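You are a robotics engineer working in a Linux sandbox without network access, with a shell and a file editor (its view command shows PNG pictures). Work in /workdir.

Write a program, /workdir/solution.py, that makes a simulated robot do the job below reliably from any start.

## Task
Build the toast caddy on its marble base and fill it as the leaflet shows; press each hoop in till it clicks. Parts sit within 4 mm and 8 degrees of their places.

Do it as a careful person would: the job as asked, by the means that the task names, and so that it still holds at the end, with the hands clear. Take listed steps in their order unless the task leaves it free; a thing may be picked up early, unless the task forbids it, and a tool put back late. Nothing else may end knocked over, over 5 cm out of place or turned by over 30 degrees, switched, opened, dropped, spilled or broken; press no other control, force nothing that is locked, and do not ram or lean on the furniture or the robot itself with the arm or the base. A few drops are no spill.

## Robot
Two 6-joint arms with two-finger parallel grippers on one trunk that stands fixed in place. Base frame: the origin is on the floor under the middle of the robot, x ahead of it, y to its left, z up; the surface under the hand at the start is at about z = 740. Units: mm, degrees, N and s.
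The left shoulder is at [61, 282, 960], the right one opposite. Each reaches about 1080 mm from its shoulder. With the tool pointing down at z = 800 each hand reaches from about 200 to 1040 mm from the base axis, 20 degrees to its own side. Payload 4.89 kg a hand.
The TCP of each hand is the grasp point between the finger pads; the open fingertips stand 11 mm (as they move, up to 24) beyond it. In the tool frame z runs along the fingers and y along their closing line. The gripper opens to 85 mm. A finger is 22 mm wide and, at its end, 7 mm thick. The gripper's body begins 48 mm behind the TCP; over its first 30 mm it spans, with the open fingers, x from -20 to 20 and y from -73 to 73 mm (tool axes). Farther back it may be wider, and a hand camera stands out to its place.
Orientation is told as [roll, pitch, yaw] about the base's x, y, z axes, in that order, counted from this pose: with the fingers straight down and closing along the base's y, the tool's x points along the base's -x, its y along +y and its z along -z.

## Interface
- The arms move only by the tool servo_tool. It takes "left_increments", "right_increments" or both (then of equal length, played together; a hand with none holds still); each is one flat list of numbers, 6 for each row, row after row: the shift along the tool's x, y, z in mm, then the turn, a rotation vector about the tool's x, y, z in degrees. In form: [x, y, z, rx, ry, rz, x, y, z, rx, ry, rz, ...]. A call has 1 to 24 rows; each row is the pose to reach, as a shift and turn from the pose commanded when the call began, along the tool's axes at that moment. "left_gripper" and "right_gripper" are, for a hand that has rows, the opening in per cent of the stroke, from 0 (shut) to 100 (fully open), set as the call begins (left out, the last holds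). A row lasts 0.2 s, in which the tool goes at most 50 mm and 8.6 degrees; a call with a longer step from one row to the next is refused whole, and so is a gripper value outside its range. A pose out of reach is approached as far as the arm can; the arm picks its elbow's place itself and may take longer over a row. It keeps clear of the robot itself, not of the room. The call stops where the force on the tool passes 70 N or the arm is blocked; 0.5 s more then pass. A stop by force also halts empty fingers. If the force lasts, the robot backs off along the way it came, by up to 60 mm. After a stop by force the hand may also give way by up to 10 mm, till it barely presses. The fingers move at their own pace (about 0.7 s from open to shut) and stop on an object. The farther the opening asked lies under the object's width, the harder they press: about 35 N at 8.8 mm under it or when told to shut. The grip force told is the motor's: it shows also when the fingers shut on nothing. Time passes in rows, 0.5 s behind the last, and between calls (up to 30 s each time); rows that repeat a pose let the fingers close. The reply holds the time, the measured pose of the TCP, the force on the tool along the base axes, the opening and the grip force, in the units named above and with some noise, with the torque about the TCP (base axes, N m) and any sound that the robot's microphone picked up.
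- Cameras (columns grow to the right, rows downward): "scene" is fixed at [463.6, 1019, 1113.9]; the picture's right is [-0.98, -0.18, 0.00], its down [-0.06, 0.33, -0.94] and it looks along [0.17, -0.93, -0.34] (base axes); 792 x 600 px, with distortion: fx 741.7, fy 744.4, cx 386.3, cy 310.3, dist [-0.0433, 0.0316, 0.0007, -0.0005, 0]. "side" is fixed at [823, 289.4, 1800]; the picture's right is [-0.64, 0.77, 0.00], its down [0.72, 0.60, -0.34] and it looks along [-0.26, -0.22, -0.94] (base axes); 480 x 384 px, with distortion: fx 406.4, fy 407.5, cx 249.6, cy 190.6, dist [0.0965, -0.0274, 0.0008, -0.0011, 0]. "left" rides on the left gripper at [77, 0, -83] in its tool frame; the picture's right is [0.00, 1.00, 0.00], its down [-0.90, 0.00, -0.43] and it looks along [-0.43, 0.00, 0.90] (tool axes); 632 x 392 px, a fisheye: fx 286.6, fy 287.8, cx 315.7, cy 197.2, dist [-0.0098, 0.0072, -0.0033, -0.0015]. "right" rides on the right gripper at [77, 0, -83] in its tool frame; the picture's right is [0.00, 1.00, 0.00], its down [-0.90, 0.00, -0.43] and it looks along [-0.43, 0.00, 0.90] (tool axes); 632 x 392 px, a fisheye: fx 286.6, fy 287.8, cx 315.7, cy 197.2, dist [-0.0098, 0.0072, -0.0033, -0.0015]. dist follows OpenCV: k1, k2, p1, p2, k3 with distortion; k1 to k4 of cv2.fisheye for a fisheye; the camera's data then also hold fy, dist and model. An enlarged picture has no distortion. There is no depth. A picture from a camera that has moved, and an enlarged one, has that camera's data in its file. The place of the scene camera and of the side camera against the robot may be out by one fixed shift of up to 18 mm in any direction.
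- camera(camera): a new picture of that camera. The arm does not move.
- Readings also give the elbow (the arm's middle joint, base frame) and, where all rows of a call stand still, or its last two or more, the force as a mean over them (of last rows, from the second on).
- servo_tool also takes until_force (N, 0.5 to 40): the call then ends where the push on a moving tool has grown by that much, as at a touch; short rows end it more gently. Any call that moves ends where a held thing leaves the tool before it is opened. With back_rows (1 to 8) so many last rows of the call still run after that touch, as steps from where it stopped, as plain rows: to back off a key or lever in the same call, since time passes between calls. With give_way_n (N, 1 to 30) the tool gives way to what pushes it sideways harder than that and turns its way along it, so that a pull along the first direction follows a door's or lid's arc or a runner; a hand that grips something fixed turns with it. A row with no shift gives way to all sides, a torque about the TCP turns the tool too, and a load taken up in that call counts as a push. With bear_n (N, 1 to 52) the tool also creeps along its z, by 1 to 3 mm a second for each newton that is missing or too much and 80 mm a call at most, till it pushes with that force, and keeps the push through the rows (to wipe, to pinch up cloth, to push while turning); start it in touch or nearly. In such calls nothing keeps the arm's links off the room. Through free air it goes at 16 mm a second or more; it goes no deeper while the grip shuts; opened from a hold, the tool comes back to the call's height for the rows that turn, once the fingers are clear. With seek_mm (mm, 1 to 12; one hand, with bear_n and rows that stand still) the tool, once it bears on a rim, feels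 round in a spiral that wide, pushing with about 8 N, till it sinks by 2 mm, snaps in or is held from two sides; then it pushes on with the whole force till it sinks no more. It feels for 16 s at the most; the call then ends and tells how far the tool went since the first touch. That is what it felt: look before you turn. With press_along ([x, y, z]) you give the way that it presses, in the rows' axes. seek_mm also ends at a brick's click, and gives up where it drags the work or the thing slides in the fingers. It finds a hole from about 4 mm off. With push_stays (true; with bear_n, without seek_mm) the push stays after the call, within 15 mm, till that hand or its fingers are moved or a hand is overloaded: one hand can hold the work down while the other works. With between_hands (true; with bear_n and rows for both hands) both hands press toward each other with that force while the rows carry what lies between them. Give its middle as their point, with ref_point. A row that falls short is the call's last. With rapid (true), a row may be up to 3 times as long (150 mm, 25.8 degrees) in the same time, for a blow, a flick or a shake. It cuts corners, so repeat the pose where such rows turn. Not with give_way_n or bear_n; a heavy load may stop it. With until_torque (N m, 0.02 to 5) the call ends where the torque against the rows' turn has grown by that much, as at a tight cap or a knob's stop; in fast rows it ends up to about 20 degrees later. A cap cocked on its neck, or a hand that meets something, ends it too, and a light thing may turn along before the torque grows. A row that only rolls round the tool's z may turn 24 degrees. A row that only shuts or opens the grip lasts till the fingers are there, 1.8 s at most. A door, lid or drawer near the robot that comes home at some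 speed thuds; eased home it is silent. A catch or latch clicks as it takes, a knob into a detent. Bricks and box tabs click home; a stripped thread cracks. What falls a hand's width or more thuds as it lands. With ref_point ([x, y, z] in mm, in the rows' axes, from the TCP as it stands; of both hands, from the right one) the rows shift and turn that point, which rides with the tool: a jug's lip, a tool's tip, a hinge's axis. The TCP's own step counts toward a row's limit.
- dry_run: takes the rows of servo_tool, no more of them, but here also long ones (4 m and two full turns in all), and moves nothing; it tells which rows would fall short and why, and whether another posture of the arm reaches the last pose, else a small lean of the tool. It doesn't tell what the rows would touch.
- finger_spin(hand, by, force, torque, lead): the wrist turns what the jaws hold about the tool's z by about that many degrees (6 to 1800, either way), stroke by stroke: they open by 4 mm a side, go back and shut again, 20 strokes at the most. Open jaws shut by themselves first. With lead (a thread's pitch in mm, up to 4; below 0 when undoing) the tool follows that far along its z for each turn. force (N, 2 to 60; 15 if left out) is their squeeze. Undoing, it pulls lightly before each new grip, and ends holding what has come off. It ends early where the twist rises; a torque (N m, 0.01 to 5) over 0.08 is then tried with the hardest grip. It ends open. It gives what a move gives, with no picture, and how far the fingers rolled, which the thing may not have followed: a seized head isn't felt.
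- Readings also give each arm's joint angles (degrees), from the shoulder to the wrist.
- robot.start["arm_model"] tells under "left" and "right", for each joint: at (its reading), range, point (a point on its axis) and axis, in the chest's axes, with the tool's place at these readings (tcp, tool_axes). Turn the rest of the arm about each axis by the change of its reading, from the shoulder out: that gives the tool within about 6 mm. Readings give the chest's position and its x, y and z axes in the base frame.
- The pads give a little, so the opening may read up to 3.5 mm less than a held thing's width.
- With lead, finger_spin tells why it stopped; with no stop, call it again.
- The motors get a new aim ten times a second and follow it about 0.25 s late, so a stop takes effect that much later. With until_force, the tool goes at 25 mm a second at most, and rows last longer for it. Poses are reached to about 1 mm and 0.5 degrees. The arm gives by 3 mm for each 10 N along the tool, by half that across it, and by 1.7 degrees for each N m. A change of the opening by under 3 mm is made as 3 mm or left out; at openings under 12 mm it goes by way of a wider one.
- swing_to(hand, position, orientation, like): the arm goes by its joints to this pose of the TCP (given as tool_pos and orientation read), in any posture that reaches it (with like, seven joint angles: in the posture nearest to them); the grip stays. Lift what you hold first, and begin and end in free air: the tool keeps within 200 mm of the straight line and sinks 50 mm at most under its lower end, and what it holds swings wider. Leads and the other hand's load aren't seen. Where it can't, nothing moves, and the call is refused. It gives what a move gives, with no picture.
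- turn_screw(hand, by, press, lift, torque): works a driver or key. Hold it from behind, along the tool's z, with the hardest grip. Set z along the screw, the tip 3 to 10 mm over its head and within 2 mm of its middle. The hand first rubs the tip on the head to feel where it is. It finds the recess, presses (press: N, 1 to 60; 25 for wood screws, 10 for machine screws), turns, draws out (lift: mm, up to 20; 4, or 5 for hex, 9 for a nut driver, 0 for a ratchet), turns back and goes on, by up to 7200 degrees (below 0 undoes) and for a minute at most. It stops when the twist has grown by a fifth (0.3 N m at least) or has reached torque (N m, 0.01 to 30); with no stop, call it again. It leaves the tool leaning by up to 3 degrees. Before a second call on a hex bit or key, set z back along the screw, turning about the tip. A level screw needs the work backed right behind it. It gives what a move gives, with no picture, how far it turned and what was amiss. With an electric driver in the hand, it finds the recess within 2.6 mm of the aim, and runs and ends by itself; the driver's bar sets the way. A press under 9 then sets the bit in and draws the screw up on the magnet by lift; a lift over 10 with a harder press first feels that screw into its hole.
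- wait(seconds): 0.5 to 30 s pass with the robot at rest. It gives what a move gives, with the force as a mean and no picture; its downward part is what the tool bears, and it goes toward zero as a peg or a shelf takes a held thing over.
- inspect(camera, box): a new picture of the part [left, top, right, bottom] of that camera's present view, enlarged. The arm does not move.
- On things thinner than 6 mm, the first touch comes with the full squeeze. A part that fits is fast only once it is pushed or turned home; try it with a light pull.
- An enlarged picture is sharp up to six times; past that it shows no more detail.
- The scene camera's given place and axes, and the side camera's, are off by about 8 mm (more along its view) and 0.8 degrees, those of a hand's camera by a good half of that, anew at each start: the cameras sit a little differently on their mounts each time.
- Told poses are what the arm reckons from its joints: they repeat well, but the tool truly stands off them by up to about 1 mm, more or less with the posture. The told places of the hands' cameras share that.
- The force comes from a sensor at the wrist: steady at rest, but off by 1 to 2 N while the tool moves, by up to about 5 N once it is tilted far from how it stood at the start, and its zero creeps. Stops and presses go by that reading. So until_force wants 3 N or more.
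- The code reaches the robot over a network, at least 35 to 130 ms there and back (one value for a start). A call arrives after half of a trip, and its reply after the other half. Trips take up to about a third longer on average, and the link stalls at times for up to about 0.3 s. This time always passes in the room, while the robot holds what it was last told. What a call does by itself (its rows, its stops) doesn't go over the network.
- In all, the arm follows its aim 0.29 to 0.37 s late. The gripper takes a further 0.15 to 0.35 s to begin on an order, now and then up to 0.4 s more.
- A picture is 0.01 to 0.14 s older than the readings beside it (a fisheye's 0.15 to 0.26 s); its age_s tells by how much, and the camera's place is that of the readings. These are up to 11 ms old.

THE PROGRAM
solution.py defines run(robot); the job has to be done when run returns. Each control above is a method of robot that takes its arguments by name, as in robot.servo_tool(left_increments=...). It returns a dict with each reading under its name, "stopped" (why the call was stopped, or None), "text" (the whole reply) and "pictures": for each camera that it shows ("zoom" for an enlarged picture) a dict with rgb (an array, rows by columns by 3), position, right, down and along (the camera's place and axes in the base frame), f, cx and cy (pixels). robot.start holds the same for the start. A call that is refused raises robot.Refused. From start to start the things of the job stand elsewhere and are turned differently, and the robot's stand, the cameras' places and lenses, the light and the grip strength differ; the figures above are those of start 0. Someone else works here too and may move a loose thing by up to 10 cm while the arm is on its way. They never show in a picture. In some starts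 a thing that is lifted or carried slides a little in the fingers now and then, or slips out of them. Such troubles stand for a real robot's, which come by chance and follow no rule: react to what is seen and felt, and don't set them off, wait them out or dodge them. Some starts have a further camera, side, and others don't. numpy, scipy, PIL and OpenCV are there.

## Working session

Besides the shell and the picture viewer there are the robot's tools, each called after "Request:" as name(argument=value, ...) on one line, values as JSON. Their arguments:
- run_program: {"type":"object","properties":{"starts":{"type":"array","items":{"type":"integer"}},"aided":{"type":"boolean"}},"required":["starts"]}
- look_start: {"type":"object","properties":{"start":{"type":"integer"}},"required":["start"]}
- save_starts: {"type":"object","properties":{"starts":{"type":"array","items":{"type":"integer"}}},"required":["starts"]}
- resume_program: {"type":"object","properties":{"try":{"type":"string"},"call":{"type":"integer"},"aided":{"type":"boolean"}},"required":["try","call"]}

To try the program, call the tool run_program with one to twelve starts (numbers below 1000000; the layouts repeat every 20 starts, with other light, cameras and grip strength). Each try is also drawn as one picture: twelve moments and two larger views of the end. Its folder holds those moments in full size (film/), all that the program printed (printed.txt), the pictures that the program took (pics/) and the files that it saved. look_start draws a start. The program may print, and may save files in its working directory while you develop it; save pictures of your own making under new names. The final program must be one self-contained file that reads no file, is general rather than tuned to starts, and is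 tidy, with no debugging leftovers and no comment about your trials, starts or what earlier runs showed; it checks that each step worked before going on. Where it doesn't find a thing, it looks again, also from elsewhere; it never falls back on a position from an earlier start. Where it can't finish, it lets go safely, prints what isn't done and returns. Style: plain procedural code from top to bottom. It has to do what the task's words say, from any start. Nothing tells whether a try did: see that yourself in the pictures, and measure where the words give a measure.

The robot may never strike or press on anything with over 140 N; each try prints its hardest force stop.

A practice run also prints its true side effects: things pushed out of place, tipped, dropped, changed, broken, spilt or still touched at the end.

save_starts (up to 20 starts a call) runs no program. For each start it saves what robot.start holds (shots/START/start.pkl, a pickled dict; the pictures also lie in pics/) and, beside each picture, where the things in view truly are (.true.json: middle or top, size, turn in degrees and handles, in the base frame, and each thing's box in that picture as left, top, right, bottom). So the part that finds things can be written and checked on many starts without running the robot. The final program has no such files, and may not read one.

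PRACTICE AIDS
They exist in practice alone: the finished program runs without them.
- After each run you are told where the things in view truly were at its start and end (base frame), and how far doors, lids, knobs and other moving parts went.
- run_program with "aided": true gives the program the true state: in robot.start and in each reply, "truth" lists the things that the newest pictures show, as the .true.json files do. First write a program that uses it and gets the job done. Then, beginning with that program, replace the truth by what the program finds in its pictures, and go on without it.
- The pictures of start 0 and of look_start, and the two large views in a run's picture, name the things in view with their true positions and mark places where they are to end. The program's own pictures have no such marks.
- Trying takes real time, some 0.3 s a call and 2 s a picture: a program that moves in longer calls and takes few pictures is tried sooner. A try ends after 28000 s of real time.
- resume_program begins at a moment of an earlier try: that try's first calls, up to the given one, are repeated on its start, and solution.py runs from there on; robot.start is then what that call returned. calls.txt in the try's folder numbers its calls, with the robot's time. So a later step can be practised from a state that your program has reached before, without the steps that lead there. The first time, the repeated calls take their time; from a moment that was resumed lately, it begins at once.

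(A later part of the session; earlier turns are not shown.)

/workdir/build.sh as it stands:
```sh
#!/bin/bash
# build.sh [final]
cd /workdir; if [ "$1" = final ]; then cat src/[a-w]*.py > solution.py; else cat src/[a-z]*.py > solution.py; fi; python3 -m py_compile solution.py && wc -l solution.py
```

```bash
cd /workdir && python3 dev/final.py 036 2>&1 | tail -30; python3 dev/toaststat.py 036 2>&1 | tail -12; cat dev/final.py; ls runs/036_start140
```

```text
toast 48 mean [-0.25  0.18] std [0.78 0.71] max 2.3 [[-2.2, -0.2, 1.0, 150.0], [-1.8, 0.9, 3.0, 145.0], [-1.8, 0.7, 2.0, 150.0]]
  y by slice [np.float64(0.08), np.float64(0.16), np.float64(0.25), np.float64(0.21)]
hoop 60 mean [-0.03 -0.06] std [0.41 0.39] max 1.1 [[0.8, -0.7, 4.0, 146.0], [-0.6, -0.9, 4.0, 149.0], [-0.8, 0.7, 1.0, 148.0]]
pot 24 mean [ 0.14 -0.14] std [0.68 0.63] max 1.7 [[1.3, -1.0, 1.0, 147.0], [1.1, 1.1, 0.0, 145.0], [1.0, -1.0, 0.0, 143.0]]
[  1.95   0.78 -15.6    0.2    0.95  -0.21  -5.28   1.1  -46.87   0.5    0.91   0.92   0.88   0.01  -0.08   0.16]
036_start150 [  1.5  -0.4 -17.4  -0.7   0.6  -0.8  -6.2  -0.8 -49.2  -0.3  -1.8   0.4   0.   -0.5  -0.7  -0.3]
036_start151 [  1.4   0.1 -16.4  -1.3   0.4  -0.7  -6.3   0.4 -48.7  -0.1   0.6  -1.6   0.2  -0.6  -0.4  -0.2]
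036_start145 [  1.9  -0.7 -17.2  -0.9   0.9  -0.8  -6.3  -0.2 -47.3  -0.4  -1.7  -0.4  -0.3  -0.4  -0.9  -0.4]
036_start140 [  0.5   0.3 -16.9  -1.1   0.3  -0.9  -6.8  -0.2 -48.3  -0.1  -1.7   0.2   0.3  -0.7  -0.8  -0.4]
036_start147 [  1.5  -0.1 -16.3  -1.2   0.7  -1.2  -6.9   0.8 -48.8  -0.1  -1.4  -0.8   0.2  -0.9  -1.1  -0.6]
036_start145 [  1.6  -0.4 -16.7  -0.4   0.5  -0.8  -6.6   0.3 -48.3   0.4  -1.5   0.5  -0.   -0.6  -0.7  -0.2]
036_start144 [  1.2  -0.8 -16.8  -0.3  -0.2  -0.2  -5.9  -0.7 -47.9   0.2  -1.3  -0.5   0.2  -0.1  -1.   -0.1]
036_start145 [  1.3  -0.4 -16.8  -1.3   0.3  -0.7  -6.2   0.  -47.3  -0.3  -1.1  -0.9   0.2  -0.3  -0.7  -0.4]
036_start143 [  1.8  -0.8 -17.3  -0.9   0.9  -0.7  -7.9   0.2 -47.9   0.   -1.4  -0.   -0.1  -0.8  -0.8  -0.3]
036_start150 [  0.6  -0.2 -17.1  -1.2   0.6  -1.2  -6.9  -1.  -49.4  -0.1  -1.3  -0.2   0.2   0.   -0.7   0.2]
corr final y vs roll, grip y 0.5825192462352365 0.09808056324436366 true y vs roll 0.14427362406497604 final x vs pitch -0.41990200750074147 final x vs grip x -0.5314099509714384
# true end errors relative to the true base, from the last truth in the logs
import sys,glob,pickle,numpy as np
E={'toast':[], 'hoop':[], 'pot':[]}
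for run in sorted(sum([glob.glob('/workdir/runs/'+a+'*') for a in sys.argv[1:]],[])):
    if 'is built' not in open(run+'/printed.txt').read(): continue
    L=pickle.load(open(run+'/log.pkl','rb')); T=L['views'][-1]['truth']+L['views'][-2]['truth']
    T=list({(t['name'],tuple(t['centre'])):t for t in T}.values())
    b=[t for t in T if 'marble' in t['name']][0]; a=np.radians(b['yaw']); R=np.array([[np.cos(a),-np.sin(a)],[np.sin(a),np.cos(a)]])
    for t in T:
        for k,ys in (('toast',[36,12,-12,-36]),('hoop',[-48,-24,0,24,48]),('pot',[83,-83])):
            if k in t['name']:
                p=(np.array(t['centre'][:2])-b['centre'][:2])@R; i=np.argmin(abs(p[1]-np.array(ys)))
                E[k].append((p[0],p[1]-ys[i],i,int(run.split('start')[1])))
np.set_printoptions(precision=2,suppress=True)
for k,v in E.items():
    v=np.array(v); d=np.hypot(v[:,0],v[:,1]); print(k,len(v),'mean',v[:,:2].mean(0),'std',v[:,:2].std(0),'max',d.max().round(1),v[np.argsort(-d)[:3]].round(1).tolist())
    if k=='toast': print('  y by slice',[v[v[:,2]==i,1].mean().round(2) for i in range(4)])
calls.txt
film
film.png
log.pkl
log.txt
pics
printed.txt
solution.py
```

```bash
cd /workdir && cat src/c_vision.py
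```

```text
# ---------------------------------------------------------------- pictures

def camera_pose(picture):
    axes = np.column_stack([picture["right"], picture["down"], picture["along"]])
    return np.array(picture["position"], float), Rotation.from_matrix(axes).as_matrix()


def make_view(hand, picture):
    """A hand camera's picture with the pose and opening that its hand had."""
    image = cv2.GaussianBlur(picture["rgb"] * state["balance"][hand], (0, 0), 0.7)
    return dict(picture, image=image, hand=hand, tool=tool_pose(hand), opening=opening_of(hand))


def eye_pose(view):
    return compose(view["tool"], state["mount"][view["hand"]])


def project(view, points):
    x, y, z = np.moveaxis(local(eye_pose(view), points), -1, 0)
    if view.get("model") == "fisheye":
        radius = np.hypot(x, y) + 1e-9
        angle = np.minimum(np.arctan2(radius, z), 1.4)
        scale = angle * np.polyval([*view["dist"][::-1], 1], angle ** 2) / radius
    else:
        scale = 1 / np.maximum(z, 1.0)
    return np.stack([x * scale * view["f"] + view["cx"],
                     y * scale * view.get("fy", view["f"]) + view["cy"]], -1)


def behind_gripper(view, points):
    eye = state["mount"][view["hand"]][0]
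    rays = local(view["tool"], points) - eye
    tip, half = fingertip_reach(view["opening"]), view["opening"] / 2
    hidden = np.zeros(rays.shape[:-1], bool)
    for x in (19.0, 11.0, 0.0, -11.0):
        part = (x - eye[0]) / np.minimum(rays[..., 0], -1e-6)
        y, z = abs(eye[1] + part * rays[..., 1]), eye[2] + part * rays[..., 2]
        finger = (x < 19) & (z < tip + 2) & (y > half - 0.5) & (y < half + 16)
        links = (z < tip - 36) & (y < half + 36) & (y > half + (z - tip + 46) * half / 45)
        hidden |= (part < 1) & (finger | links | (z < -45) & (y < 60))
    if "load" in view:
        hidden |= np.linalg.norm(np.cross(unit(rays), view["load"] - eye), axis=-1) < 0.66 * POT_SIZE
    return hidden


def sample(view, points):
    """The colours at which a two-dimensional array of points is seen, and which of them are seen."""
    pixels = project(view, points).astype(np.float32)
    height, width = view["image"].shape[:2]
    u, v = pixels[..., 0], pixels[..., 1]
    seen = (u > 1) & (u < width - 2) & (v > 1) & (v < height - 2) & ~behind_gripper(view, points)
    if view.get("model") == "fisheye":
        seen &= np.hypot(u - view["cx"], v - view["cy"]) < 1.08 * view["f"]
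    return cv2.remap(view["image"], u, v, cv2.INTER_LINEAR, borderMode=cv2.BORDER_REPLICATE), seen


def flat_grid(low, high, z, cell):
    x, y = np.meshgrid(np.arange(low[0], high[0], cell), np.arange(low[1], high[1], cell), indexing="ij")
    return np.stack([x, y, np.full_like(x, z)], -1)


def lay_flat(views, grid):
    """The pictures laid on a level grid, each cell from the camera that is nearest above it."""
    image = np.zeros(grid.shape, np.float32)
    nearest = np.full(grid.shape[:2], np.inf)
    for view in views:
        colours, seen = sample(view, grid)
        distance = np.linalg.norm(grid - eye_pose(view)[0], axis=-1)
        better = seen & (distance < nearest)
        image[better], nearest[better] = colours[better], distance[better]
    return image, np.isfinite(nearest)


# ---------------------------------------------------------------- colours

def ratio(colours, first, second):
    return np.log((colours[..., first] + 8) / (colours[..., second] + 8))


def lightness(colours):
    return np.log(colours.mean(-1) + 8)


def warmth(colours):
    return ratio(colours, 0, 2)


def ramp(values, low, high, floor=0.0):
    return np.clip((values - low) / (high - low), floor, 1)


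def marble_likeness(colours):
    return 0.3 * lightness(colours) - abs(warmth(colours) - 0.05)


def hole_likeness(colours):
    return -colours.mean(-1) / 200


def copper_likeness(colours):
    return warmth(colours) + ratio(colours, 0, 1) - 0.5 * np.maximum(lightness(colours), 4.2)


def red_likeness(colours):
    return ramp(ratio(colours, 0, 1) + 0.6 * np.minimum(ratio(colours, 2, 1), 0), 0.15, 0.55, -0.3)


def butter_likeness(colours):
    return ramp(-ratio(colours, 2, 1) - 1.5 * abs(ratio(colours, 0, 1)), 0.08, 0.24, -0.6)


def blue_likeness(colours):
    return np.maximum(ramp(-warmth(colours), -0.1, 0.7, -0.6), butter_likeness(colours))


def butter_tone(colours):
    return ratio(colours, 1, 2) - 0.2


def jam_tone(colours):
    return ratio(colours, 0, 1) - 0.95


def toast_likeness(colours):
    return np.clip(-ratio(colours, 2, 1), -0.1, 0.7) * 1.5


# ---------------------------------------------------------------- outlines
# An outline function takes the eye's place in the part's frame. It returns groups of
# (points, outward normals across the line of sight, likeness function, kind of edge). The kind is 0 where
# the likeness falls outwards, None where it may also rise, and for a wire its half width.

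def rounded_rectangle(width, length, radius):
    corners = []
    for quarter, (x, y) in enumerate([(1, 1), (-1, 1), (-1, -1), (1, -1)]):
        angles = np.radians(90 * quarter + np.linspace(0, 90, 4))
        centre = np.array([x * (width / 2 - radius), y * (length / 2 - radius)])
        corners.append(centre + radius * np.column_stack([np.cos(angles), np.sin(angles)]))
    return np.vstack(corners)


def circle(radius, count):
    angles = np.linspace(0, 2 * np.pi, count, endpoint=False)
    return radius * np.column_stack([np.cos(angles), np.sin(angles)])


def along_polygon(corners, spacing):
    """Evenly spread points on a closed polygon, and its direction at each."""
    corners = np.pad(corners, ((0, 0), (0, 3 - corners.shape[1])))
    sides = np.roll(corners, -1, 0) - corners
    lengths = np.linalg.norm(sides, axis=1)
    ends = np.cumsum(lengths)
    stations = np.arange(spacing / 2, ends[-1], spacing)
    side = np.searchsorted(ends, stations)
    directions = unit(sides)[side]
    return corners[side] + directions * (stations - ends[side] + lengths[side])[:, None], directions


def across_sight(points, directions, outward, eye):
    normals = unit(np.cross(directions, points - eye))
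    return normals * np.sign(np.sum(normals * outward, axis=1))[:, None]


def prism_silhouette(corners, bottom, top, eye, spacing):
    """The silhouette of a counter-clockwise polygon drawn out along z."""
    rim, directions = along_polygon(corners, spacing)
    outward = np.cross(directions, UP)
    facing = np.sum(outward * (eye - rim), axis=1) > 0
    points, normals = [], []
    for z, side in ((top, 1), (bottom, -1)):
        edge = facing != ((eye[2] - z) * side > 0)
        points.append(rim[edge] + z * UP)
        normals.append(across_sight(points[-1], directions[edge], outward[edge] + side * UP, eye))
    sides = np.roll(corners, -1, 0) - corners
    side_normals = unit(np.column_stack([sides[:, 1], -sides[:, 0]]))
    side_facing = np.sum(side_normals * (eye[:2] - corners), axis=1) > 0
    heights = np.linspace(bottom, top, max(int((top - bottom) / spacing), 3) + 2)[1:-1]
    for i in np.flatnonzero(side_facing != np.roll(side_facing, 1)):
        points.append(np.column_stack([np.tile(corners[i], (len(heights), 1)), heights]))
        normals.append(across_sight(points[-1], UP, np.append(side_normals[i] + side_normals[i - 1], 0), eye))
    return np.vstack(points), np.vstack(normals)


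def hole_places(slot):
    y = (slot - 2) * HOOP_PITCH
    return np.array([(-HOOP_SPAN / 2, y, 0), (HOOP_SPAN / 2, y, 0)])


def rings(centres, radius, spacing, eye):
    """Points on level circles, and their normals."""
    ring, directions = along_polygon(circle(radius, 72), spacing)
    points = (np.asarray(centres, float)[:, None] + ring).reshape(-1, 3)
    repeats = (len(centres), 1)
    return points, across_sight(points, np.tile(directions, repeats), np.tile(ring, repeats), eye)


def above(outline, level):
    """The outline of a part that is hidden below this level."""
    return lambda eye: [(points[points[:, 2] > level], normals[points[:, 2] > level], *rest)
                        for points, normals, *rest in outline(eye)]


def base_outline(eye):
    """The frame is in the middle of the top face."""
    width, length, height = BASE_SIZE
    wells = [(0, -WELL_OFFSET, -1.5), (0, WELL_OFFSET, -1.5)]
    groups = [(*prism_silhouette(rounded_rectangle(width, length, 15), -height, 0, eye, 5), marble_likeness, 0),
              (*rings(wells, WELL_RADIUS, 4, eye), lightness, None)]
    taken = [part.get("slot") for part in state["done"]]
    free = [hole_places(slot) - 1.4 * UP for slot in range(5) if slot not in taken]
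    if free:
        groups.append((*rings(np.vstack(free), HOLE_RADIUS, np.pi * HOLE_RADIUS / 6, eye), hole_likeness, 0))
    return groups


def stand_outline(eye):
    """The frame is in the middle of the top face."""
    width, length, height = STAND_SIZE
    return [(*prism_silhouette(rounded_rectangle(width, length, 5), -height, 0, eye, 5), warmth, 0)]


def hoop_line():
    """Points along the middle of the wire. The frame is between the feet, x along the bar, z up."""
    bar = HOOP_HEIGHT - WIRE / 2
    angles = np.radians(np.arange(0, 90, 9))
    half = [(HOOP_SPAN / 2, z) for z in np.arange(2, bar - HOOP_BEND - 1, 2.5)]
    half += list(np.array([HOOP_SPAN / 2, bar]) + HOOP_BEND * (np.column_stack([np.cos(angles), np.sin(angles)]) - 1))
    half += [(x, bar) for x in np.arange(HOOP_SPAN / 2 - HOOP_BEND, 1, -2.5)]
    return np.array([(x, 0, z) for x, z in half] + [(-x, 0, z) for x, z in half[::-1]])


def wire_points(hoops):
    return np.reshape([placed(pose, hoop_line()) for pose in hoops], (-1, 3))


def hoop_outline(eye):
    line = hoop_line()
    groups = [(line, unit(np.cross(np.gradient(line, axis=0), line - eye)), copper_likeness, WIRE / 2)]
    for x in (-HOOP_SPAN / 2, HOOP_SPAN / 2):
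        foot = np.array([x, 0, 0.5])
        away = unit((foot - eye) * [1, 1, 0]) * (1 if eye[2] < 0 else -1)
        outward = np.array([yawed(angle) @ away for angle in np.linspace(-30, 30, 7)])
        points = foot + outward * WIRE / 2
        groups.append((points, across_sight(points, np.cross(UP, outward), outward - UP, eye), copper_likeness, 0))
    return groups


def toast_outline(eye):
    """The frame is in the middle of the cut edge, x away from the tail, z up."""
    axes = np.array([[1, 0, 0], [0, 0, 1], [0, -1, 0]], float)
    half = TOAST_THICKNESS / 2
    points, normals = prism_silhouette(TOAST_PROFILE, -half, half, axes @ eye, 2.5)
    return [(points @ axes, normals @ axes, toast_likeness, 0)]


def pot_outline(eye, likeness, filling):
    """The frame is in the pot's middle, z towards its mouth; the bottom is chamfered.
    `filling` is the likeness that tells the inside from the rim."""
    half = POT_SIZE / 2
    rims = np.vstack([np.column_stack([circle(radius, 60), np.full(60, z)])
                      for radius, z in ((half, half), (half, POT_CHAMFER - half), (half - POT_CHAMFER, -half))])
    rays = (rims - eye) @ frame_along(unit(-eye))
    hull = cv2.convexHull((1000 * rays[:, :2] / rays[:, 2:]).astype(np.float32), returnPoints=False)[:, 0]
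    points, directions = along_polygon(rims[hull], 2.5)
    groups = [(points, across_sight(points, directions, points, eye), likeness, 0)]
    if eye[2] > half + 0.2 * np.linalg.norm(eye):
        groups.append((*rings([half * UP], MOUTH_RADIUS, 2, eye), filling, 0))
    return groups


# ---------------------------------------------------------------- fitting outlines to edges

EDGE_STEP = 0.15


def edge_table(outline, pose, view, reach):
    """For each visible point of the outline, how strong an edge lies at each offset along its normal."""
    eye = eye_pose(view)[0]
    count = int(reach / EDGE_STEP)
    all_points, all_normals, tables = [], [], []
    for points, normals, likeness, half_width in outline(local(pose, eye)):
        if not len(points):
            continue
        points, normals = placed(pose, points), normals @ pose[1].T
        margin = int(round((half_width or 0) / EDGE_STEP))
        offsets = np.arange(-count - margin - 8, count + margin + 9) * EDGE_STEP
        colours, seen = sample(view, points[:, None] + offsets[:, None] * normals[:, None])
        pixel = np.linalg.norm(pose[0] - eye) / view["f"]
        blur = max(pixel, 0.25) / EDGE_STEP
        fall = -gaussian_filter1d(likeness(colours), blur, axis=1, order=1) * 3.2 * blur
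        fall = np.where(seen, fall, 0)[:, 8:-8]
        if half_width is None:
            fall = abs(fall)
        elif half_width:
            outer, inner = np.maximum(fall[:, 2 * margin:], 0), np.maximum(-fall[:, :-2 * margin], 0)
            fall = np.sqrt(outer * inner)
        visible = seen[:, len(offsets) // 2]
        all_points.append(points[visible])
        all_normals.append(normals[visible])
        tables.append(np.maximum(fall[visible], 0))
    return np.vstack(all_points), np.vstack(all_normals), np.vstack(tables)


def motion_rows(points, normals, frame):
    """How far each point goes along its normal for a shift (mm) and turn (degrees) of the frame."""
    return np.hstack([normals @ frame[1], np.radians(np.cross(points - frame[0], normals) @ frame[1])])


def nudged(pose, change):
    return compose(pose, (change[:3], turn(change[3:])))


def strongest_edges(table):
    middle = table.shape[1] // 2
    offsets = np.arange(table.shape[1]) - middle
    best = np.argmax(np.sqrt(table) * (1 - 0.4 * (offsets / middle) ** 2), axis=1)
    strength = table[np.arange(len(table)), best]
    return offsets[best] * EDGE_STEP, ramp(strength, 0.03, 0.15) * (abs(offsets[best]) < middle)


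def robust_solve(rows, offsets, weights, spread, drift, scale):
    """Least squares that ignores stray edges and keeps drift + result within about the spread of zero."""
    stiffness = (scale / np.maximum(spread, 1e-3)) ** 2
    change = np.zeros(rows.shape[1])
    for _ in range(6):
        trust = weights / (1 + ((offsets - rows @ change) / scale) ** 2) ** 2
        change = np.linalg.solve(rows.T @ (rows * trust[:, None]) + np.diag(stiffness),
                                 rows.T @ (trust * offsets) - stiffness * drift)
    return change


def search_edges(rows, table, spread):
    """The change of pose, within about the spread, that puts the most points on edges."""
    random = np.random.default_rng(0)
    middle = table.shape[1] // 2
    kept = np.zeros((1, 6))
    for shrink, slack in ((1.0, 1.2), (0.4, 0.7), (0.15, 0.4)):
        merit = maximum_filter1d(np.sqrt(np.minimum(table, 0.5)), 2 * int(slack / EDGE_STEP) + 1, axis=1)
        merit[:, [0, -1]] = 0
        changes = np.vstack([kept, kept[random.integers(len(kept), size=1500)]
                             + random.normal(size=(1500, 6)) * spread * shrink])
        columns = np.clip(np.rint(changes @ rows.T / EDGE_STEP).astype(int) + middle, 0, 2 * middle)
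        score = merit[np.arange(len(table)), columns].mean(1)
        score *= 1 - 0.004 * np.sum((changes / np.maximum(spread, 1e-3)) ** 2, axis=1)
        kept = changes[np.argsort(-score)[:15]]
< truncated lines 347-353 >
...the outline that lies on edges."""
    spread, pivot = np.array(spread, float), np.array(pivot, float)
    frame, drift, support = shifted(pose, pivot), np.zeros(6), 0.0
    for reach in (2.5 * max(spread[:3].max(), 0.7 * spread[3:].max()) + 2, 2.0, 1.2, 1.0):
        parts = [edge_table(outline, shifted(frame, -pivot), view, reach) for view in views]
        points, normals, table = (np.vstack(column) for column in zip(*parts))
        if len(points) < 12:
            return pose, 0.0
        rows = motion_rows(points, normals, frame)
        if reach > 2.0:
            change = search_edges(rows, table, spread)
        else:
            offsets, weights = strongest_edges(table)
            change = robust_solve(rows, offsets, weights, spread, drift, reach / 2.5)
            support = np.mean(weights * (abs(offsets - rows @ change) < 0.7))
        frame, drift = nudged(frame, change), drift + change
    return shifted(frame, -pivot), support


def fit_or_widen(outline, pose, views, spread, pivot=(0, 0, 0)):
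    """Like `fit`, but searches farther afield if the result is poor."""
    result = fit(outline, pose, views, spread, pivot)
    if result[1] > 0.62:
        return result
    return max(result, fit(outline, pose, views, 2.5 * np.array(spread), pivot), key=lambda fitted: fitted[1])


def calibrate(hand, base, views, base_spread):
    """Finds the camera's true place on its hand together with the base's pose, from views of the base."""
    spread = np.array([*base_spread, 4, 4, 4, 0.6, 0.6, 0.6])
    poses = [fit(base_outline, base, [view], (5, 5, 4, 0.7, 0.7, 1.5)) for view in views]
    marks = box_corners((-40, -90, 0), (40, 90, 0))[::2]
    sightings = [(view, local(eye_pose(view), placed(pose, marks))) for view, (pose, support) in zip(views, poses)
                 if support > 0.45]
    if len(sightings) < 3:
        return base, 0.0
    drift, support = np.zeros(12), 0.0
    for reach in (None, None, None, 1.5, 1.0, 1.0):
        rows, offsets, weights = [], [], []
        for view, seen_marks in sightings:
            eye = eye_pose(view)
            if reach is None:
                points = np.repeat(placed(base, marks), 2, axis=0)
                sight = np.repeat(unit(seen_marks @ eye[1].T), 2, axis=0)
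                normals = unit(np.cross(sight, np.tile(eye[1].T[:2], (len(marks), 1))))
                found, weight = np.sum((eye[0] - points) * normals, axis=1), np.full(len(points), 30.0)
            else:
                points, normals, table = edge_table(base_outline, base, view, reach)
                found, weight = strongest_edges(table)
            rows.append(np.hstack([motion_rows(points, normals, base), -motion_rows(points, normals, eye)]))
            offsets.append(found)
            weights.append(weight)
        rows, offsets, weights = np.vstack(rows), np.concatenate(offsets), np.concatenate(weights)
        scale = 0.6 if reach else 20.0
        change = robust_solve(rows, offsets, weights * (0.04 if reach else scale ** 2 / 60), spread, drift, scale)
        base, state["mount"][hand] = nudged(base, change[:6]), nudged(state["mount"][hand], change[6:])
        drift += change
        support = np.mean(weights * (abs(offsets - rows @ change) < 0.7))
    return base, support


# ---------------------------------------------------------------- finding parts roughly

def patch(low, high, spacing=2.0):
    return flat_grid(low, high, 0, spacing)[..., :2].reshape(-1, 2) + spacing / 2


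def border(width, length, inner, outer):
    points = patch((-width / 2 - outer, -length / 2 - outer), (width / 2 + outer, length / 2 + outer))
    return points[(abs(points[:, 0]) > width / 2 + inner) | (abs(points[:, 1]) > length / 2 + inner)]


def peaks(scores, grid, count, apart):
    """The highest scores that lie apart from each other, with their cells."""
    for _ in range(count):
        at = np.unravel_index(np.argmax(scores), scores.shape)
        yield scores[at], at
        scores = np.where(np.linalg.norm(grid - grid[at], axis=-1) < apart, -np.inf, scores)


def match_plan(grid, layers, yaws, count=1):
    """Where on the grid a plan fits best. A layer is (feature image, points of the plan, weight);
    the score is the weighted sum of each feature's mean at its points. Returns [(score, pose)]."""
    cell = grid[1, 0, 0] - grid[0, 0, 0]
    best, best_yaw = np.full(grid.shape[:2], -np.inf), np.zeros(grid.shape[:2])
    for yaw in yaws:
        score = 0
        for feature, points, weight in layers:
            cells = np.rint(points @ yawed(yaw)[:2, :2].T / cell).astype(int)
            half = abs(cells).max(0)
            kernel = np.zeros(2 * half + 1, np.float32)
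            np.add.at(kernel, tuple((cells + half).T), weight / len(points))
            score = score + cv2.filter2D(feature.astype(np.float32), -1, kernel, borderType=cv2.BORDER_CONSTANT)
        best_yaw[score > best] = yaw
        best = np.maximum(best, score)
    return [(score, (grid[at].copy(), yawed(best_yaw[at]))) for score, at in peaks(best, grid, count, 15)]


def table_grid(z, cell):
    return flat_grid((250, -700), (980, 720), z, cell)


def spot_base(views):
    """Likely poses of the marble base: a pale, colourless slab with ten dark holes."""
    width, length, height = BASE_SIZE
    grid = table_grid(state["table"] + height, 2.0)
    image, seen = lay_flat(views, grid)
    light = lightness(image)
    pale = seen * ramp(abs(warmth(image) - 0.05), 0.35, 0.1) * ramp(light - np.median(light[seen]), -0.6, -0.1)
    dots = cv2.morphologyEx(light, cv2.MORPH_BLACKHAT, np.ones((7, 7), np.uint8))
    dots = cv2.dilate(seen * ramp(dots, 0.1, 0.5).astype(np.float32), np.ones((3, 3), np.uint8))
    holes = np.vstack([hole_places(slot) for slot in range(5)])[:, :2]
    layers = [(pale, patch((-width / 2, -length / 2), (width / 2, length / 2)), 1.0),
              (pale, border(width, length, 6, 22), -1.0),
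              (dots, holes, 0.6), (dots, holes[:-2] + [0, HOOP_PITCH / 2], -0.4)]
    return [pose for _, pose in match_plan(grid, layers, np.arange(-88, 92, 4), 3)]


def spot_stand(views):
    """The likely pose of the hoops' wooden stand on its black board."""
    width, length, height = STAND_SIZE
    grid = table_grid(state["table"] + BOARD_SIZE[2] + height, 3.0)
    image, seen = lay_flat(views, grid)
    light = lightness(image)
    wood = seen * ramp(warmth(image), 0.15, 0.45)
    black = seen * (1 - wood) * ramp(light - np.median(light[seen]), -0.2, -0.6)
    layers = [(wood, patch((-width / 2, -length / 2), (width / 2, length / 2)), 1.0),
              (black, border(width, length, 4, 22), 1.0)]
    return match_plan(grid, layers, np.arange(-88, 92, 4))[0]


def spot_rack(views):
    """The likely pose of the blue cooling board, at the middle of its top."""
    grid = table_grid(state["table"] + BOARD_SIZE[2], 3.0)
    image, seen = lay_flat(views, grid)
    light = lightness(image)
    blue = seen * ramp(-warmth(image), 0.0, 0.2) * ramp(light - np.median(light[seen]), -0.9, -0.6)
    layers = [(blue, border(240, 240, 0, 28), 1.0), (blue, border(300, 300, 2, 24), -1.0)]
    return match_plan(grid, layers, np.arange(-44, 46, 2))[0]


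def sight_lines(view, pixels):
    """The directions in which the pixels look."""
    flat = (np.asarray(pixels, float) - [view["cx"], view["cy"]]) / [view["f"], view.get("fy", view["f"])]
    if view.get("model") == "fisheye":
        radius = np.linalg.norm(flat, axis=-1, keepdims=True) + 1e-9
        angle = radius / np.polyval([*view["dist"][::-1], 1], radius ** 2)
        flat = flat * np.tan(np.minimum(angle, 1.4)) / radius
    return unit(np.column_stack([flat, np.ones(len(flat))])) @ eye_pose(view)[1].T


def pot_blobs(view, likeness, z):
    """Patches of the pot's colour as (merit, place at the height z, convex outline in pixels), the best first."""
    strength = likeness(view["image"])
    eye = eye_pose(view)[0]
    blobs = []
    gap = np.ones((int(view["f"] / 120) * 2 + 1,) * 2, np.uint8)
    for level in (0.3, 0.55, 0.8):
        mask = cv2.morphologyEx((strength > level).astype(np.uint8), cv2.MORPH_CLOSE, gap)
        for contour in cv2.findContours(mask, cv2.RETR_EXTERNAL, cv2.CHAIN_APPROX_SIMPLE)[0]:
            hull = cv2.convexHull(contour)[:, 0].astype(np.float32)
            if cv2.contourArea(hull) < 60:
                continue
            lines = sight_lines(view, hull)
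            middle = unit(lines.max(0) + lines.min(0))
            distance = (z - eye[2]) / min(middle[2], -0.05)
            place = eye + distance * middle
            across = distance * (lines / (lines @ middle)[:, None]) @ frame_along(middle)[:, :2]
            short, long = sorted(cv2.minAreaRect(across.astype(np.float32))[1])
            inside = cv2.fillConvexPoly(np.zeros_like(mask), hull.astype(np.int32), 1) > 0
            shape = np.exp(-4 * (np.log(short / 46 + 1e-6) ** 2 + np.log(long / 58 + 1e-6) ** 2))
            if shape > 0.1 and on_table(place):
                blobs.append((shape * strength[inside].mean(), place, hull))
    return sorted(blobs, key=lambda blob: -blob[0])


def solve_pot(views, likeness, near):
    """The poses of a pot-sized cylinder whose silhouettes best match the coloured patches in the views.
    Each side of a silhouette gives a plane that touches the cylinder; for a given axis they fix its middle."""
    normals, levels = [], []
    for view in views:
        blobs = [blob for blob in pot_blobs(view, likeness, near[2]) if np.linalg.norm(blob[1] - near) < 45]
        if not blobs:
            return []
        lines = sight_lines(view, blobs[0][2])
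        frame = frame_along(unit(lines.mean(0)))
        flat = lines @ frame
        directions = circle(1, 48)
        extents = (flat[:, :2] / flat[:, 2:] @ directions.T).max(0)
        normals.append(unit(np.column_stack([directions, -extents])) @ frame.T)
        levels.append(normals[-1] @ eye_pose(view)[0])
    normals, levels = np.vstack(normals), np.concatenate(levels)
    axes = unit(np.random.default_rng(0).normal(size=(4000, 3)))
    cosines = abs(axes @ normals.T)
    targets = levels - POT_SIZE / 2 * (cosines + np.sqrt(1 - cosines ** 2))
    weights = np.ones_like(targets)
    for _ in range(4):
        matrices = np.einsum("kn,ni,nj->kij", weights, normals, normals)
        middles = np.linalg.solve(matrices, ((weights * targets) @ normals)[..., None])[..., 0]
        weights = 1 / (1 + (middles @ normals.T - targets) ** 2)
    merits, poses = weights.mean(1), []
    while len(poses) < 4 and merits.max() > 0.75 * weights.mean(1).max():
        best = np.argmax(merits)
        poses.append((middles[best], frame_along(axes[best])))
        merits[abs(axes @ axes[best]) > 0.88] = 0
    return poses


def wire_strength(image, width):
    """For eight directions, how much each pixel looks like the middle of a copper wire so many pixels wide."""
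    feature = copper_likeness(cv2.GaussianBlur(image, (0, 0), width / 6))
    reach = int(2 * width)
    u, v = np.mgrid[-reach:reach + 1, -reach:reach + 1] / width
    strengths = []
    for cosine, sine in circle(1, 16)[:8]:
        bands = [np.exp(-((v * cosine - u * sine - side) / 0.35) ** 2 - (u * cosine + v * sine) ** 2)
                 for side in (-0.95, 0, 0.95)]
        left, middle, right = (cv2.filter2D(feature, -1, band / band.sum()) for band in bands)
        strengths.append(middle - np.maximum(left, right))
    return np.sqrt(ramp(np.array(strengths), 0.01, 0.25))


def spot_hoops(view, known):
    """Places, with their merits, where a hoop may lie that is not among the known ones."""
    cell, margin = 1.5, 32
    grid = table_grid(state["table"] + 12, cell)
    image, seen = lay_flat([view], grid)
    free = (seen & on_table(grid)).astype(np.uint8)
    eye = eye_pose(view)[0]
    for point in wire_points(known):
        shadow = eye + (point - eye) * (grid[0, 0, 2] - eye[2]) / (point[2] - eye[2])
        cv2.circle(free, np.rint((shadow - grid[0, 0])[1::-1] / cell).astype(int).tolist(), 3, 0, -1)
    wire = free * wire_strength(image, WIRE / cell)
    wire = maximum_filter(wire, (1, 3, 3)) - 2 * np.array([cv2.blur(layer, (25, 25)) for layer in wire])
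    wire = np.pad(wire, ((0, 0), (margin, margin), (margin, margin)))
    best = np.zeros(free.shape)
    for yaw in range(0, 360, 8):
        plan = (hoop_line()[::2, [0, 2, 1]] - [0, HOOP_HEIGHT / 2, 0]) @ yawed(yaw).T
        directions = np.rint(heading(np.gradient(plan, axis=0).T) / 22.5).astype(int) % 8
        cells = np.rint(plan / cell).astype(int) + margin
        best = np.maximum(best, sum(wire[direction, i:i + len(best), j:j + best.shape[1]]
                                    for direction, (i, j, _) in zip(directions, cells)) / len(plan))
    return [(merit, grid[at]) for merit, at in peaks(best, grid, 2, 60)]


def triangle_frames(corners):
    x = unit(corners[:, 1] - corners[:, 0])
    z = unit(np.cross(x, corners[:, 2] - corners[:, 0]))
    return np.stack([x, np.cross(z, x), z], -1)


def triangle_sides(corners):
    return np.linalg.norm(corners - np.roll(corners, 1, axis=1), axis=-1)


def plump(triangles):
    """The triangles that are large and not slender."""
    area = np.linalg.norm(np.cross(triangles[:, 1] - triangles[:, 0], triangles[:, 2] - triangles[:, 0]), axis=1) / 2
    return triangles[(triangle_sides(triangles).min(1) > 20) & (area > 150)]


def solve_hoop(views, near, known):
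    """Poses of a hoop that run through places where all views show wire, the best first.
    Each guess lays three points of the hoop on three such places that are as far apart."""
    cell = 2.0
    grids = np.stack([flat_grid(near - 70, near + 70, state["table"] + z, cell) for z in np.arange(-2, 110, cell)], 2)
    places = grids.reshape(len(grids), -1, 3)
    strengths = []
    for view in views:
        width = WIRE * view["f"] / np.linalg.norm(near - eye_pose(view)[0])
        strength, seen = sample(dict(view, image=wire_strength(view["image"], width).max(0)), places)
        strengths.append((strength * seen).reshape(grids.shape[:3]))
    volume = np.sort(strengths, axis=0)[:2].mean(0)
    if known:
        volume[cKDTree(wire_points(known)).query(grids, distance_upper_bound=5.0)[0] < 5.0] = 0
    cloud = grids.reshape(-1, 3)[np.argsort(-volume.ravel())[:700]]
    random, line = np.random.default_rng(0), hoop_line()
    models, triangles = (plump(points[random.integers(len(points), size=(50000, 3))]) for points in (line, cloud))
    models = models[cKDTree(triangle_sides(models)).query(triangle_sides(triangles))[1]]
    rotations = triangle_frames(triangles) @ triangle_frames(models).transpose(0, 2, 1)
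    positions = triangles.mean(1) - np.einsum("nij,nj->ni", rotations, models.mean(1))
    points = positions[:, None] + line[::2] @ rotations.transpose(0, 2, 1)
    merits = map_coordinates(volume, np.moveaxis(points - grids[0, 0, 0], -1, 0) / cell, order=1).mean(1)
    return [(positions[i], rotations[i]) for i in np.argsort(-merits)[:4]]
```

```bash
cd /workdir && cat src/d_find.py
```

```text
# ---------------------------------------------------------------- the parts

def make_parts():
    """The parts in the leaflet's order. 'place' is where a part belongs, in the frame of the base; 'poise' is its
    pose over that place before it goes in; 'grip' is the tool's pose on its top; 'height' is how far it hangs below
    the TCP. The openings are for coming down on it ('wide'), for holding it ('tight') and for letting go ('loose').
    The fingers are too thick for the gap between two slices, so a slice goes in leaning away from the one before,
    and one that stands in the caddy is taken by its very tip."""
    def at(x, y, z, yaw=0):
        return np.array([x, y, z], float), yawed(yaw)

    def gripped(x, top, depth, width):
        return np.array([x, 0, top - depth + fingertip_reach(width)]), DOWN

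    half = POT_SIZE / 2
    hoops = [dict(kind="hoop", name=f"hoop {5 - slot}", slot=slot, outline=hoop_outline,
                  box=box_corners((-33, -3, 0), (33, 3, HOOP_HEIGHT)), height=HOOP_HEIGHT - 15,
                  place=at(0, (slot - 2) * HOOP_PITCH, -HOLE_DEPTH), poise=at(0, 0, HOLE_DEPTH + 7),
                  grip=gripped(0, HOOP_HEIGHT, 15, WIRE),
                  width=WIRE, wide=(32.0, 16.0), tight=0.0, loose=14.0) for slot in (4, 3, 2, 1, 0)]
    pots = [dict(kind="pot", name=name, likeness=likeness, filling=filling,
                 outline=partial(pot_outline, likeness=likeness, filling=filling),
                 box=box_corners((-half,) * 3, (half,) * 3), height=POT_SIZE - 10,
                 place=at(0, side * WELL_OFFSET, half - WELL_DEPTH, -90 * side), poise=at(0, 0, WELL_DEPTH + 7),
                 grip=gripped(0, half, 19, POT_SIZE),
                 width=POT_SIZE, wide=(66.0, 54.0), tight=0.0, loose=56.0)
            for name, likeness, filling, side in (("butter pot", blue_likeness, butter_tone, 1),
                                                  ("jam pot", red_likeness, jam_tone, -1))]
    slices = [dict(kind="toast", name=f"slice {gap + 1}", outline=toast_outline,
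                   box=box_corners((-68, -6, 0), (68, 6, TOAST_HEIGHT)), height=TOAST_HEIGHT - 13,
                   place=at(0, (1.5 - gap) * HOOP_PITCH, 0), poise=((TOAST_HEIGHT + 5) * UP, turn([2, 0, 0])),
                   grip=gripped(TOAST_PEAK_X, TOAST_HEIGHT, 14, TOAST_THICKNESS),
                   by_tip=dict(grip=gripped(TOAST_PEAK_X, TOAST_HEIGHT, 6, TOAST_THICKNESS), wide=(17.0,)),
                   width=TOAST_THICKNESS, wide=(30.0,), tight=10.7, loose=15.5) for gap in range(4)]
    return hoops + pots + slices


def place_of(part):
    return compose(state["base"], part["place"])


def seated(kind):
    return [place_of(part) for part in state["done"] if part["kind"] == kind]


def in_place(part, pose):
    shift, rotation = compose(inverse(place_of(part)), facing(part, pose, place_of(part)[1] @ DOWN))
    middle = part["box"].mean(0)
    return np.linalg.norm(shift + rotation @ middle - middle) < 3.3 and np.linalg.norm(turn_vector(rotation)) < 6


def twins(part, pose):
    """The poses in which a round or symmetric part looks the same."""
    turns = {"pot": range(0, 360, 2), "hoop": (0, 180), "toast": (0,)}[part["kind"]]
    return [(pose[0], pose[1] @ yawed(angle)) for angle in turns]


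def facing(part, pose, tool_rotation):
    return max(twins(part, pose), key=lambda twin: np.trace(tool_rotation.T @ twin[1] @ DOWN))


# ---------------------------------------------------------------- looking

def viewpoint(hand, target, yaw, slope, distance):
    """The tool's pose whose camera faces the target from that distance, looking `slope` degrees off straight down."""
    eye, axes = state["mount"][hand]
    rotation = yawed(yaw) @ turn([0, angle_between(axes[:, 2], UP) - slope, 0]) @ DOWN
    return target - rotation @ (eye + distance * axes[:, 2]), rotation


def look(hand, points, margin=10.0):
    """An enlarged picture of the points and a margin (mm) round them."""
    lens = dict(state["lens"][hand], hand=hand, tool=tool_pose(hand))
    pixels = project(lens, points)
    pad = margin * lens["f"] / np.linalg.norm(np.mean(points, axis=0) - eye_pose(lens)[0])
    size = np.array(lens["rgb"].shape[1::-1])
    low = np.clip(pixels.min(0) - pad, 0, size - 40).astype(int)
    high = np.clip(pixels.max(0) + pad, low + 40, size).astype(int)
    return make_view(hand, command("inspect", camera=hand, box=[*low.tolist(), *high.tolist()])["pictures"]["zoom"])


def look_from(hand, points, yaw, slope, distance, margin=10.0):
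    position, rotation = viewpoint(hand, np.mean(points, axis=0), yaw, slope, distance)
    with suppress(OutOfReach):
        travel(hand, (np.clip(position, (320, -720, 0), (810, 720, 2000)), rotation), STROKE)
    return look(hand, points, margin)


def whole_view(hand):
    return make_view(hand, command("camera", camera=hand)["pictures"][hand])


def overviews(hand):
    """Whole pictures of the table from one place after another, for as long as the caller asks for more."""
    for x, y in ((500, 220), (430, 400), (430, 20), (620, 330), (620, 60), (520, -180)):
        park(other(hand))
        with suppress(OutOfReach):
            travel(hand, (np.array([x, y * side_of(hand), state["table"] + 310.0]), DOWN), STROKE)
        yield whole_view(hand)


def views_round(place, reach):
    """Pictures of a place from the left, the front and the right."""
    corners = place + box_corners((-reach, -reach, -20), (reach, reach, 25))
    return [look_from(nearer_hand(place), corners, yaw, 28, 330, 20) for yaw in (-85, 0, 85)]


def top_corners(pose, size):
    return placed(pose, box_corners((-size[0] / 2, -size[1] / 2, 0), (size[0] / 2, size[1] / 2, 0)))


def yaw_of(pose):
    return heading(pose[1][:, 0])


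def levelled(pose, z):
    return np.append(pose[0][:2], z), yawed(yaw_of(pose))


# ---------------------------------------------------------------- finding the base

def view_base(hand, base, yaw, slope, distance, margin=15.0):
    return look_from(hand, top_corners(base, BASE_SIZE), yaw_of(base) + yaw, slope, distance, margin)


def base_guesses(hand):
    yield state["base"]
    for overview in overviews(hand):
        yield from spot_base([overview])


def find_base(hand):
    """Returns the view in which the base was recognised."""
    park(other(hand))
    for guess in base_guesses(hand):
        if guess[0][0] < 820:
            view = view_base(hand, guess, 0, 10, 280, 25)
            base, support = fit(base_outline, guess, [view], (8, 8, 3, 0.4, 0.4, 3))
            if support > 0.6:
                state["base"] = levelled(base, state["table"] + BASE_SIZE[2])
                return view
    raise Setback("the marble base is not to be seen")


def calibrate_camera(hand):
    """Finds the camera's place on the hand, and its colour cast, from the marble base."""
    views = [find_base(hand)]
    views += [view_base(hand, state["base"], yaw * side_of(hand), slope, distance)
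              for yaw, slope, distance in ((70, 18, 200), (0, 24, 210), (-70, 36, 390))]
    base, support = calibrate(hand, state["base"], views, (8, 8, 0.7, 0.1, 0.1, 3))
    if support < 0.6:
        raise Setback("the views of the base disagree")
    state["table"] = base[0][2] - BASE_SIZE[2]
    state["base"] = levelled(base, base[0][2])
    colours, seen = sample(views[0], placed(base, flat_grid((-22, -55), (22, 55), 0, 1.0)))
    colours = colours[seen & (colours.max(-1) < 245)]
    if len(colours) > 100:
        marble = np.median(colours, axis=0)
        state["balance"][hand] *= marble[1] / marble * MARBLE_TINT


def refit_base(view):
    """Takes the base's pose anew from the view of the hand that works on it. Returns whether it was seen."""
    part, in_hand = state["held"].get(view["hand"], (None, None))
    if part and part["kind"] == "pot":
        view = dict(view, load=in_hand[0])
    base, support = fit(base_outline, state["base"], [view], (2, 2, 0, 0, 0, 0.7))
    if support > 0.45:
        state["base"] = base
    return support > 0.45


def registered(view):
    """The view shifted so that it shows the base where the working hand has found it."""
    base, support = fit(base_outline, state["base"], [view], (1.5, 1.5, 1, 0.1, 0.1, 0.4))
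    if support < 0.4:
        return view
    return dict(view, tool=compose(state["base"], compose(inverse(base), view["tool"])))


# ---------------------------------------------------------------- finding hoops

def holder_guesses(hand, name, spot):
    if name in state:
        yield state[name]
    for overview in overviews(hand):
        score, pose = spot([overview])
        if score > 0.35:
            yield pose


def hoops_in_stand():
    """After a grip that failed, a hoop may lean in the stand, so each has to match more closely."""
    needed = 0.76 if state["grips tried"] else 0.6
    for guess in holder_guesses("left", "stand", spot_stand):
        view = look_from("left", top_corners(guess, STAND_SIZE) + 20 * UP, yaw_of(guess) + 30, 30, 290, 30)
        stand, support = fit(stand_outline, guess, [view], (8, 8, 0, 0, 0, 3))
        if support > 0.5:
            state["stand"] = stand
            fits = [fit(above(hoop_outline, STAND_SIZE[2] + 2), shifted(stand, (0, slot * STAND_PITCH, -STAND_SIZE[2])),
                        [view], (1, 1, 0.3, 5, 0.5, 1.5), (0, 0, 7)) for slot in range(-2, 3)]
            return [pose for pose, support in fits if support > needed]
    return []


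def hoop_guesses(known):
    """Places where a hoop may have fallen, the likeliest first."""
    if state["last seen"] is not None:
        yield state["last seen"]
    doubtful = []
    for hand in HANDS:
        for overview in overviews(hand):
            spots = spot_hoops(overview, known)
            doubtful += spots
            yield from (place for merit, place in spots if merit > 0.62)
    for name in ("base", "stand"):
        if name in state:
            yield from placed(state[name], [(0, y, 0) for y in (-85, 0, 85)])
    yield from (place for _, place in sorted(doubtful, key=lambda spot: -spot[0])[:10])


def examine_hoop(place, known):
    """Looks from three sides for a hoop that is not among the known ones. Returns its pose, if there is one."""
    views = views_round(place, 55)
    best, best_support = None, 0.72
    for pose in solve_hoop(views, place, known):
        for _ in range(2):
            pose, support = fit(hoop_outline, pose, views, (1.5, 1.5, 1.5, 3, 3, 3), (0, 0, 35))
        if support > best_support and all(np.linalg.norm(pose[0] - other_hoop[0]) > 4 for other_hoop in known):
            best, best_support = pose, support
    return best


def fallen_hoop(known):
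    tried = []
    for place in hoop_guesses(known):
        place = np.append(place[:2], state["table"] + 15)
        if all(np.linalg.norm(place - spot) > 25 for spot in tried):
            tried.append(place)
            pose = examine_hoop(place, known)
            if pose is not None:
                state["last seen"] = placed(pose, (0, 0, HOOP_HEIGHT / 2))
                return [pose]
    return []


def find_hoops():
    """The hoops that are not yet seated; one that has fallen comes first."""
    standing = hoops_in_stand()
    known = standing + seated("hoop")
    return (fallen_hoop(known) if len(known) < 5 else []) + standing


# ---------------------------------------------------------------- finding pots and toast

def mouth_evidence(part, pose, views):
    """Above zero if the filling shows at the pot's z end, or fails to at the other one."""
    evidence = 0.0
    for view in views:
        eye = local(pose, eye_pose(view)[0])
        if abs(eye[2]) > POT_SIZE / 2 + 0.22 * np.linalg.norm(eye):
            end = np.sign(eye[2])
            face = [np.column_stack([circle(radius, 36), np.full(36, end * POT_SIZE / 2)]) for radius in range(8, 19)]
            evidence += end * np.percentile(part["filling"](sample(view, placed(pose, face))[0]), 85)
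    return evidence


def examine_pot(part, place):
    """Looks from three sides at what may be the pot. Returns its pose, if it is.
    A pot that stands on an end is taken to be the right way up unless it has had a fall."""
    views = views_round(place, 37)
    best, best_support = None, 0.6
    for pose in solve_pot(views, part["likeness"], place):
        rising = pose[1][2, 2]
        if (rising if abs(rising) > 0.7 and state["last seen"] is None else mouth_evidence(part, pose, views)) < 0:
            pose = pose[0], pose[1] @ turn([180, 0, 0])
        for _ in range(2):
            pose, support = fit(part["outline"], pose, views, (1.5, 1.5, 1.5, 4, 4, 0))
        if support > best_support and pose[0][2] > state["table"] + 16 and abs(pose[0][2] - place[2]) < 45:
            best, best_support = pose, support
    return best


def pot_guesses(part, view):
    """Places where the view may show the pot: on the table and the boards, or caught on the seated hoops."""
    low, high = (pot_blobs(view, part["likeness"], state["table"] + height) for height in (27, 90))
    return [place for merit, place, _ in low + [blob for blob in high if over_base(blob[1])] if merit > 0.2]


def find_pot(part):
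    refused = []
    for hand in HANDS:
        for overview in overviews(hand):
            for place in pot_guesses(part, overview):
                if len(refused) < 8 and all(np.linalg.norm(place - spot) > 30 for spot in refused):
                    pose = examine_pot(part, place)
                    if pose is not None:
                        return [pose]
                    refused.append(place)
    return []


def pots_beside(part, place):
    """Other pots that lie near the place, which the hand has just looked at."""
    view = whole_view(nearer_hand(place))
    poses = [examine_pot(pot, spot) for pot in state["to do"] if pot["kind"] == "pot" and pot is not part
             for spot in pot_guesses(pot, view)[:1] if np.linalg.norm(spot - place) < 110]
    return [pose for pose in poses if pose is not None]


def find_toast():
    for rack in holder_guesses("right", "rack", spot_rack):
        corners = placed(rack, box_corners((-87, -105, 0), (49, 105, TOAST_HEIGHT)))
        view = look_from("right", corners, yaw_of(rack), 15, 300, 20)
        for slot in (1.5, 0.5, -0.5, -1.5):
            guess = shifted(rack, (-19, slot * TOAST_PITCH, 0))
            pose, support = fit(toast_outline, guess, [view], (7, 7, 0.3, 3, 0.3, 3))
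            if support > 0.6:
                state["rack"] = rack
                return [pose]
    return []
```

```bash
cd /workdir && ./build.sh final && (python3 -m pyflakes solution.py 2>&1 | head); grep -n -i -E "truth|open\(|pickle|debug|start [0-9]|TODO|import os|sleep" solution.py; grep -n "#" solution.py; md5sum solution.py; cp solution.py dev/final_v1.py
```

```text
1752 solution.py
python3.13: No module named pyflakes
16:# ---------------------------------------------------------------- sizes of the parts
53:# Balls (x, y, z, radius) in the tool's frame that cover the fingers, the camera, the gripper and the wrist.
68:# ---------------------------------------------------------------- geometry
151:# ---------------------------------------------------------------- moving the arms
329:# ---------------------------------------------------------------- pictures
402:# ---------------------------------------------------------------- colours
456:# ---------------------------------------------------------------- outlines
457:# An outline function takes the eye's place in the part's frame. It returns groups of
458:# (points, outward normals across the line of sight, likeness function, kind of edge). The kind is 0 where
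459:# the likeness falls outwards, None where it may also rise, and for a wire its half width.
599:# ---------------------------------------------------------------- fitting outlines to edges
741:# ---------------------------------------------------------------- finding parts roughly
966:# ---------------------------------------------------------------- the parts
1027:# ---------------------------------------------------------------- looking
1085:# ---------------------------------------------------------------- finding the base
1146:# ---------------------------------------------------------------- finding hoops
1219:# ---------------------------------------------------------------- finding pots and toast
1289:# ---------------------------------------------------------------- choosing a grip
1417:# ---------------------------------------------------------------- taking parts
1546:# ---------------------------------------------------------------- putting parts in
1651:# ---------------------------------------------------------------- the job
f49169a8fe0c00f90d02f3d515344c5c  solution.py
```

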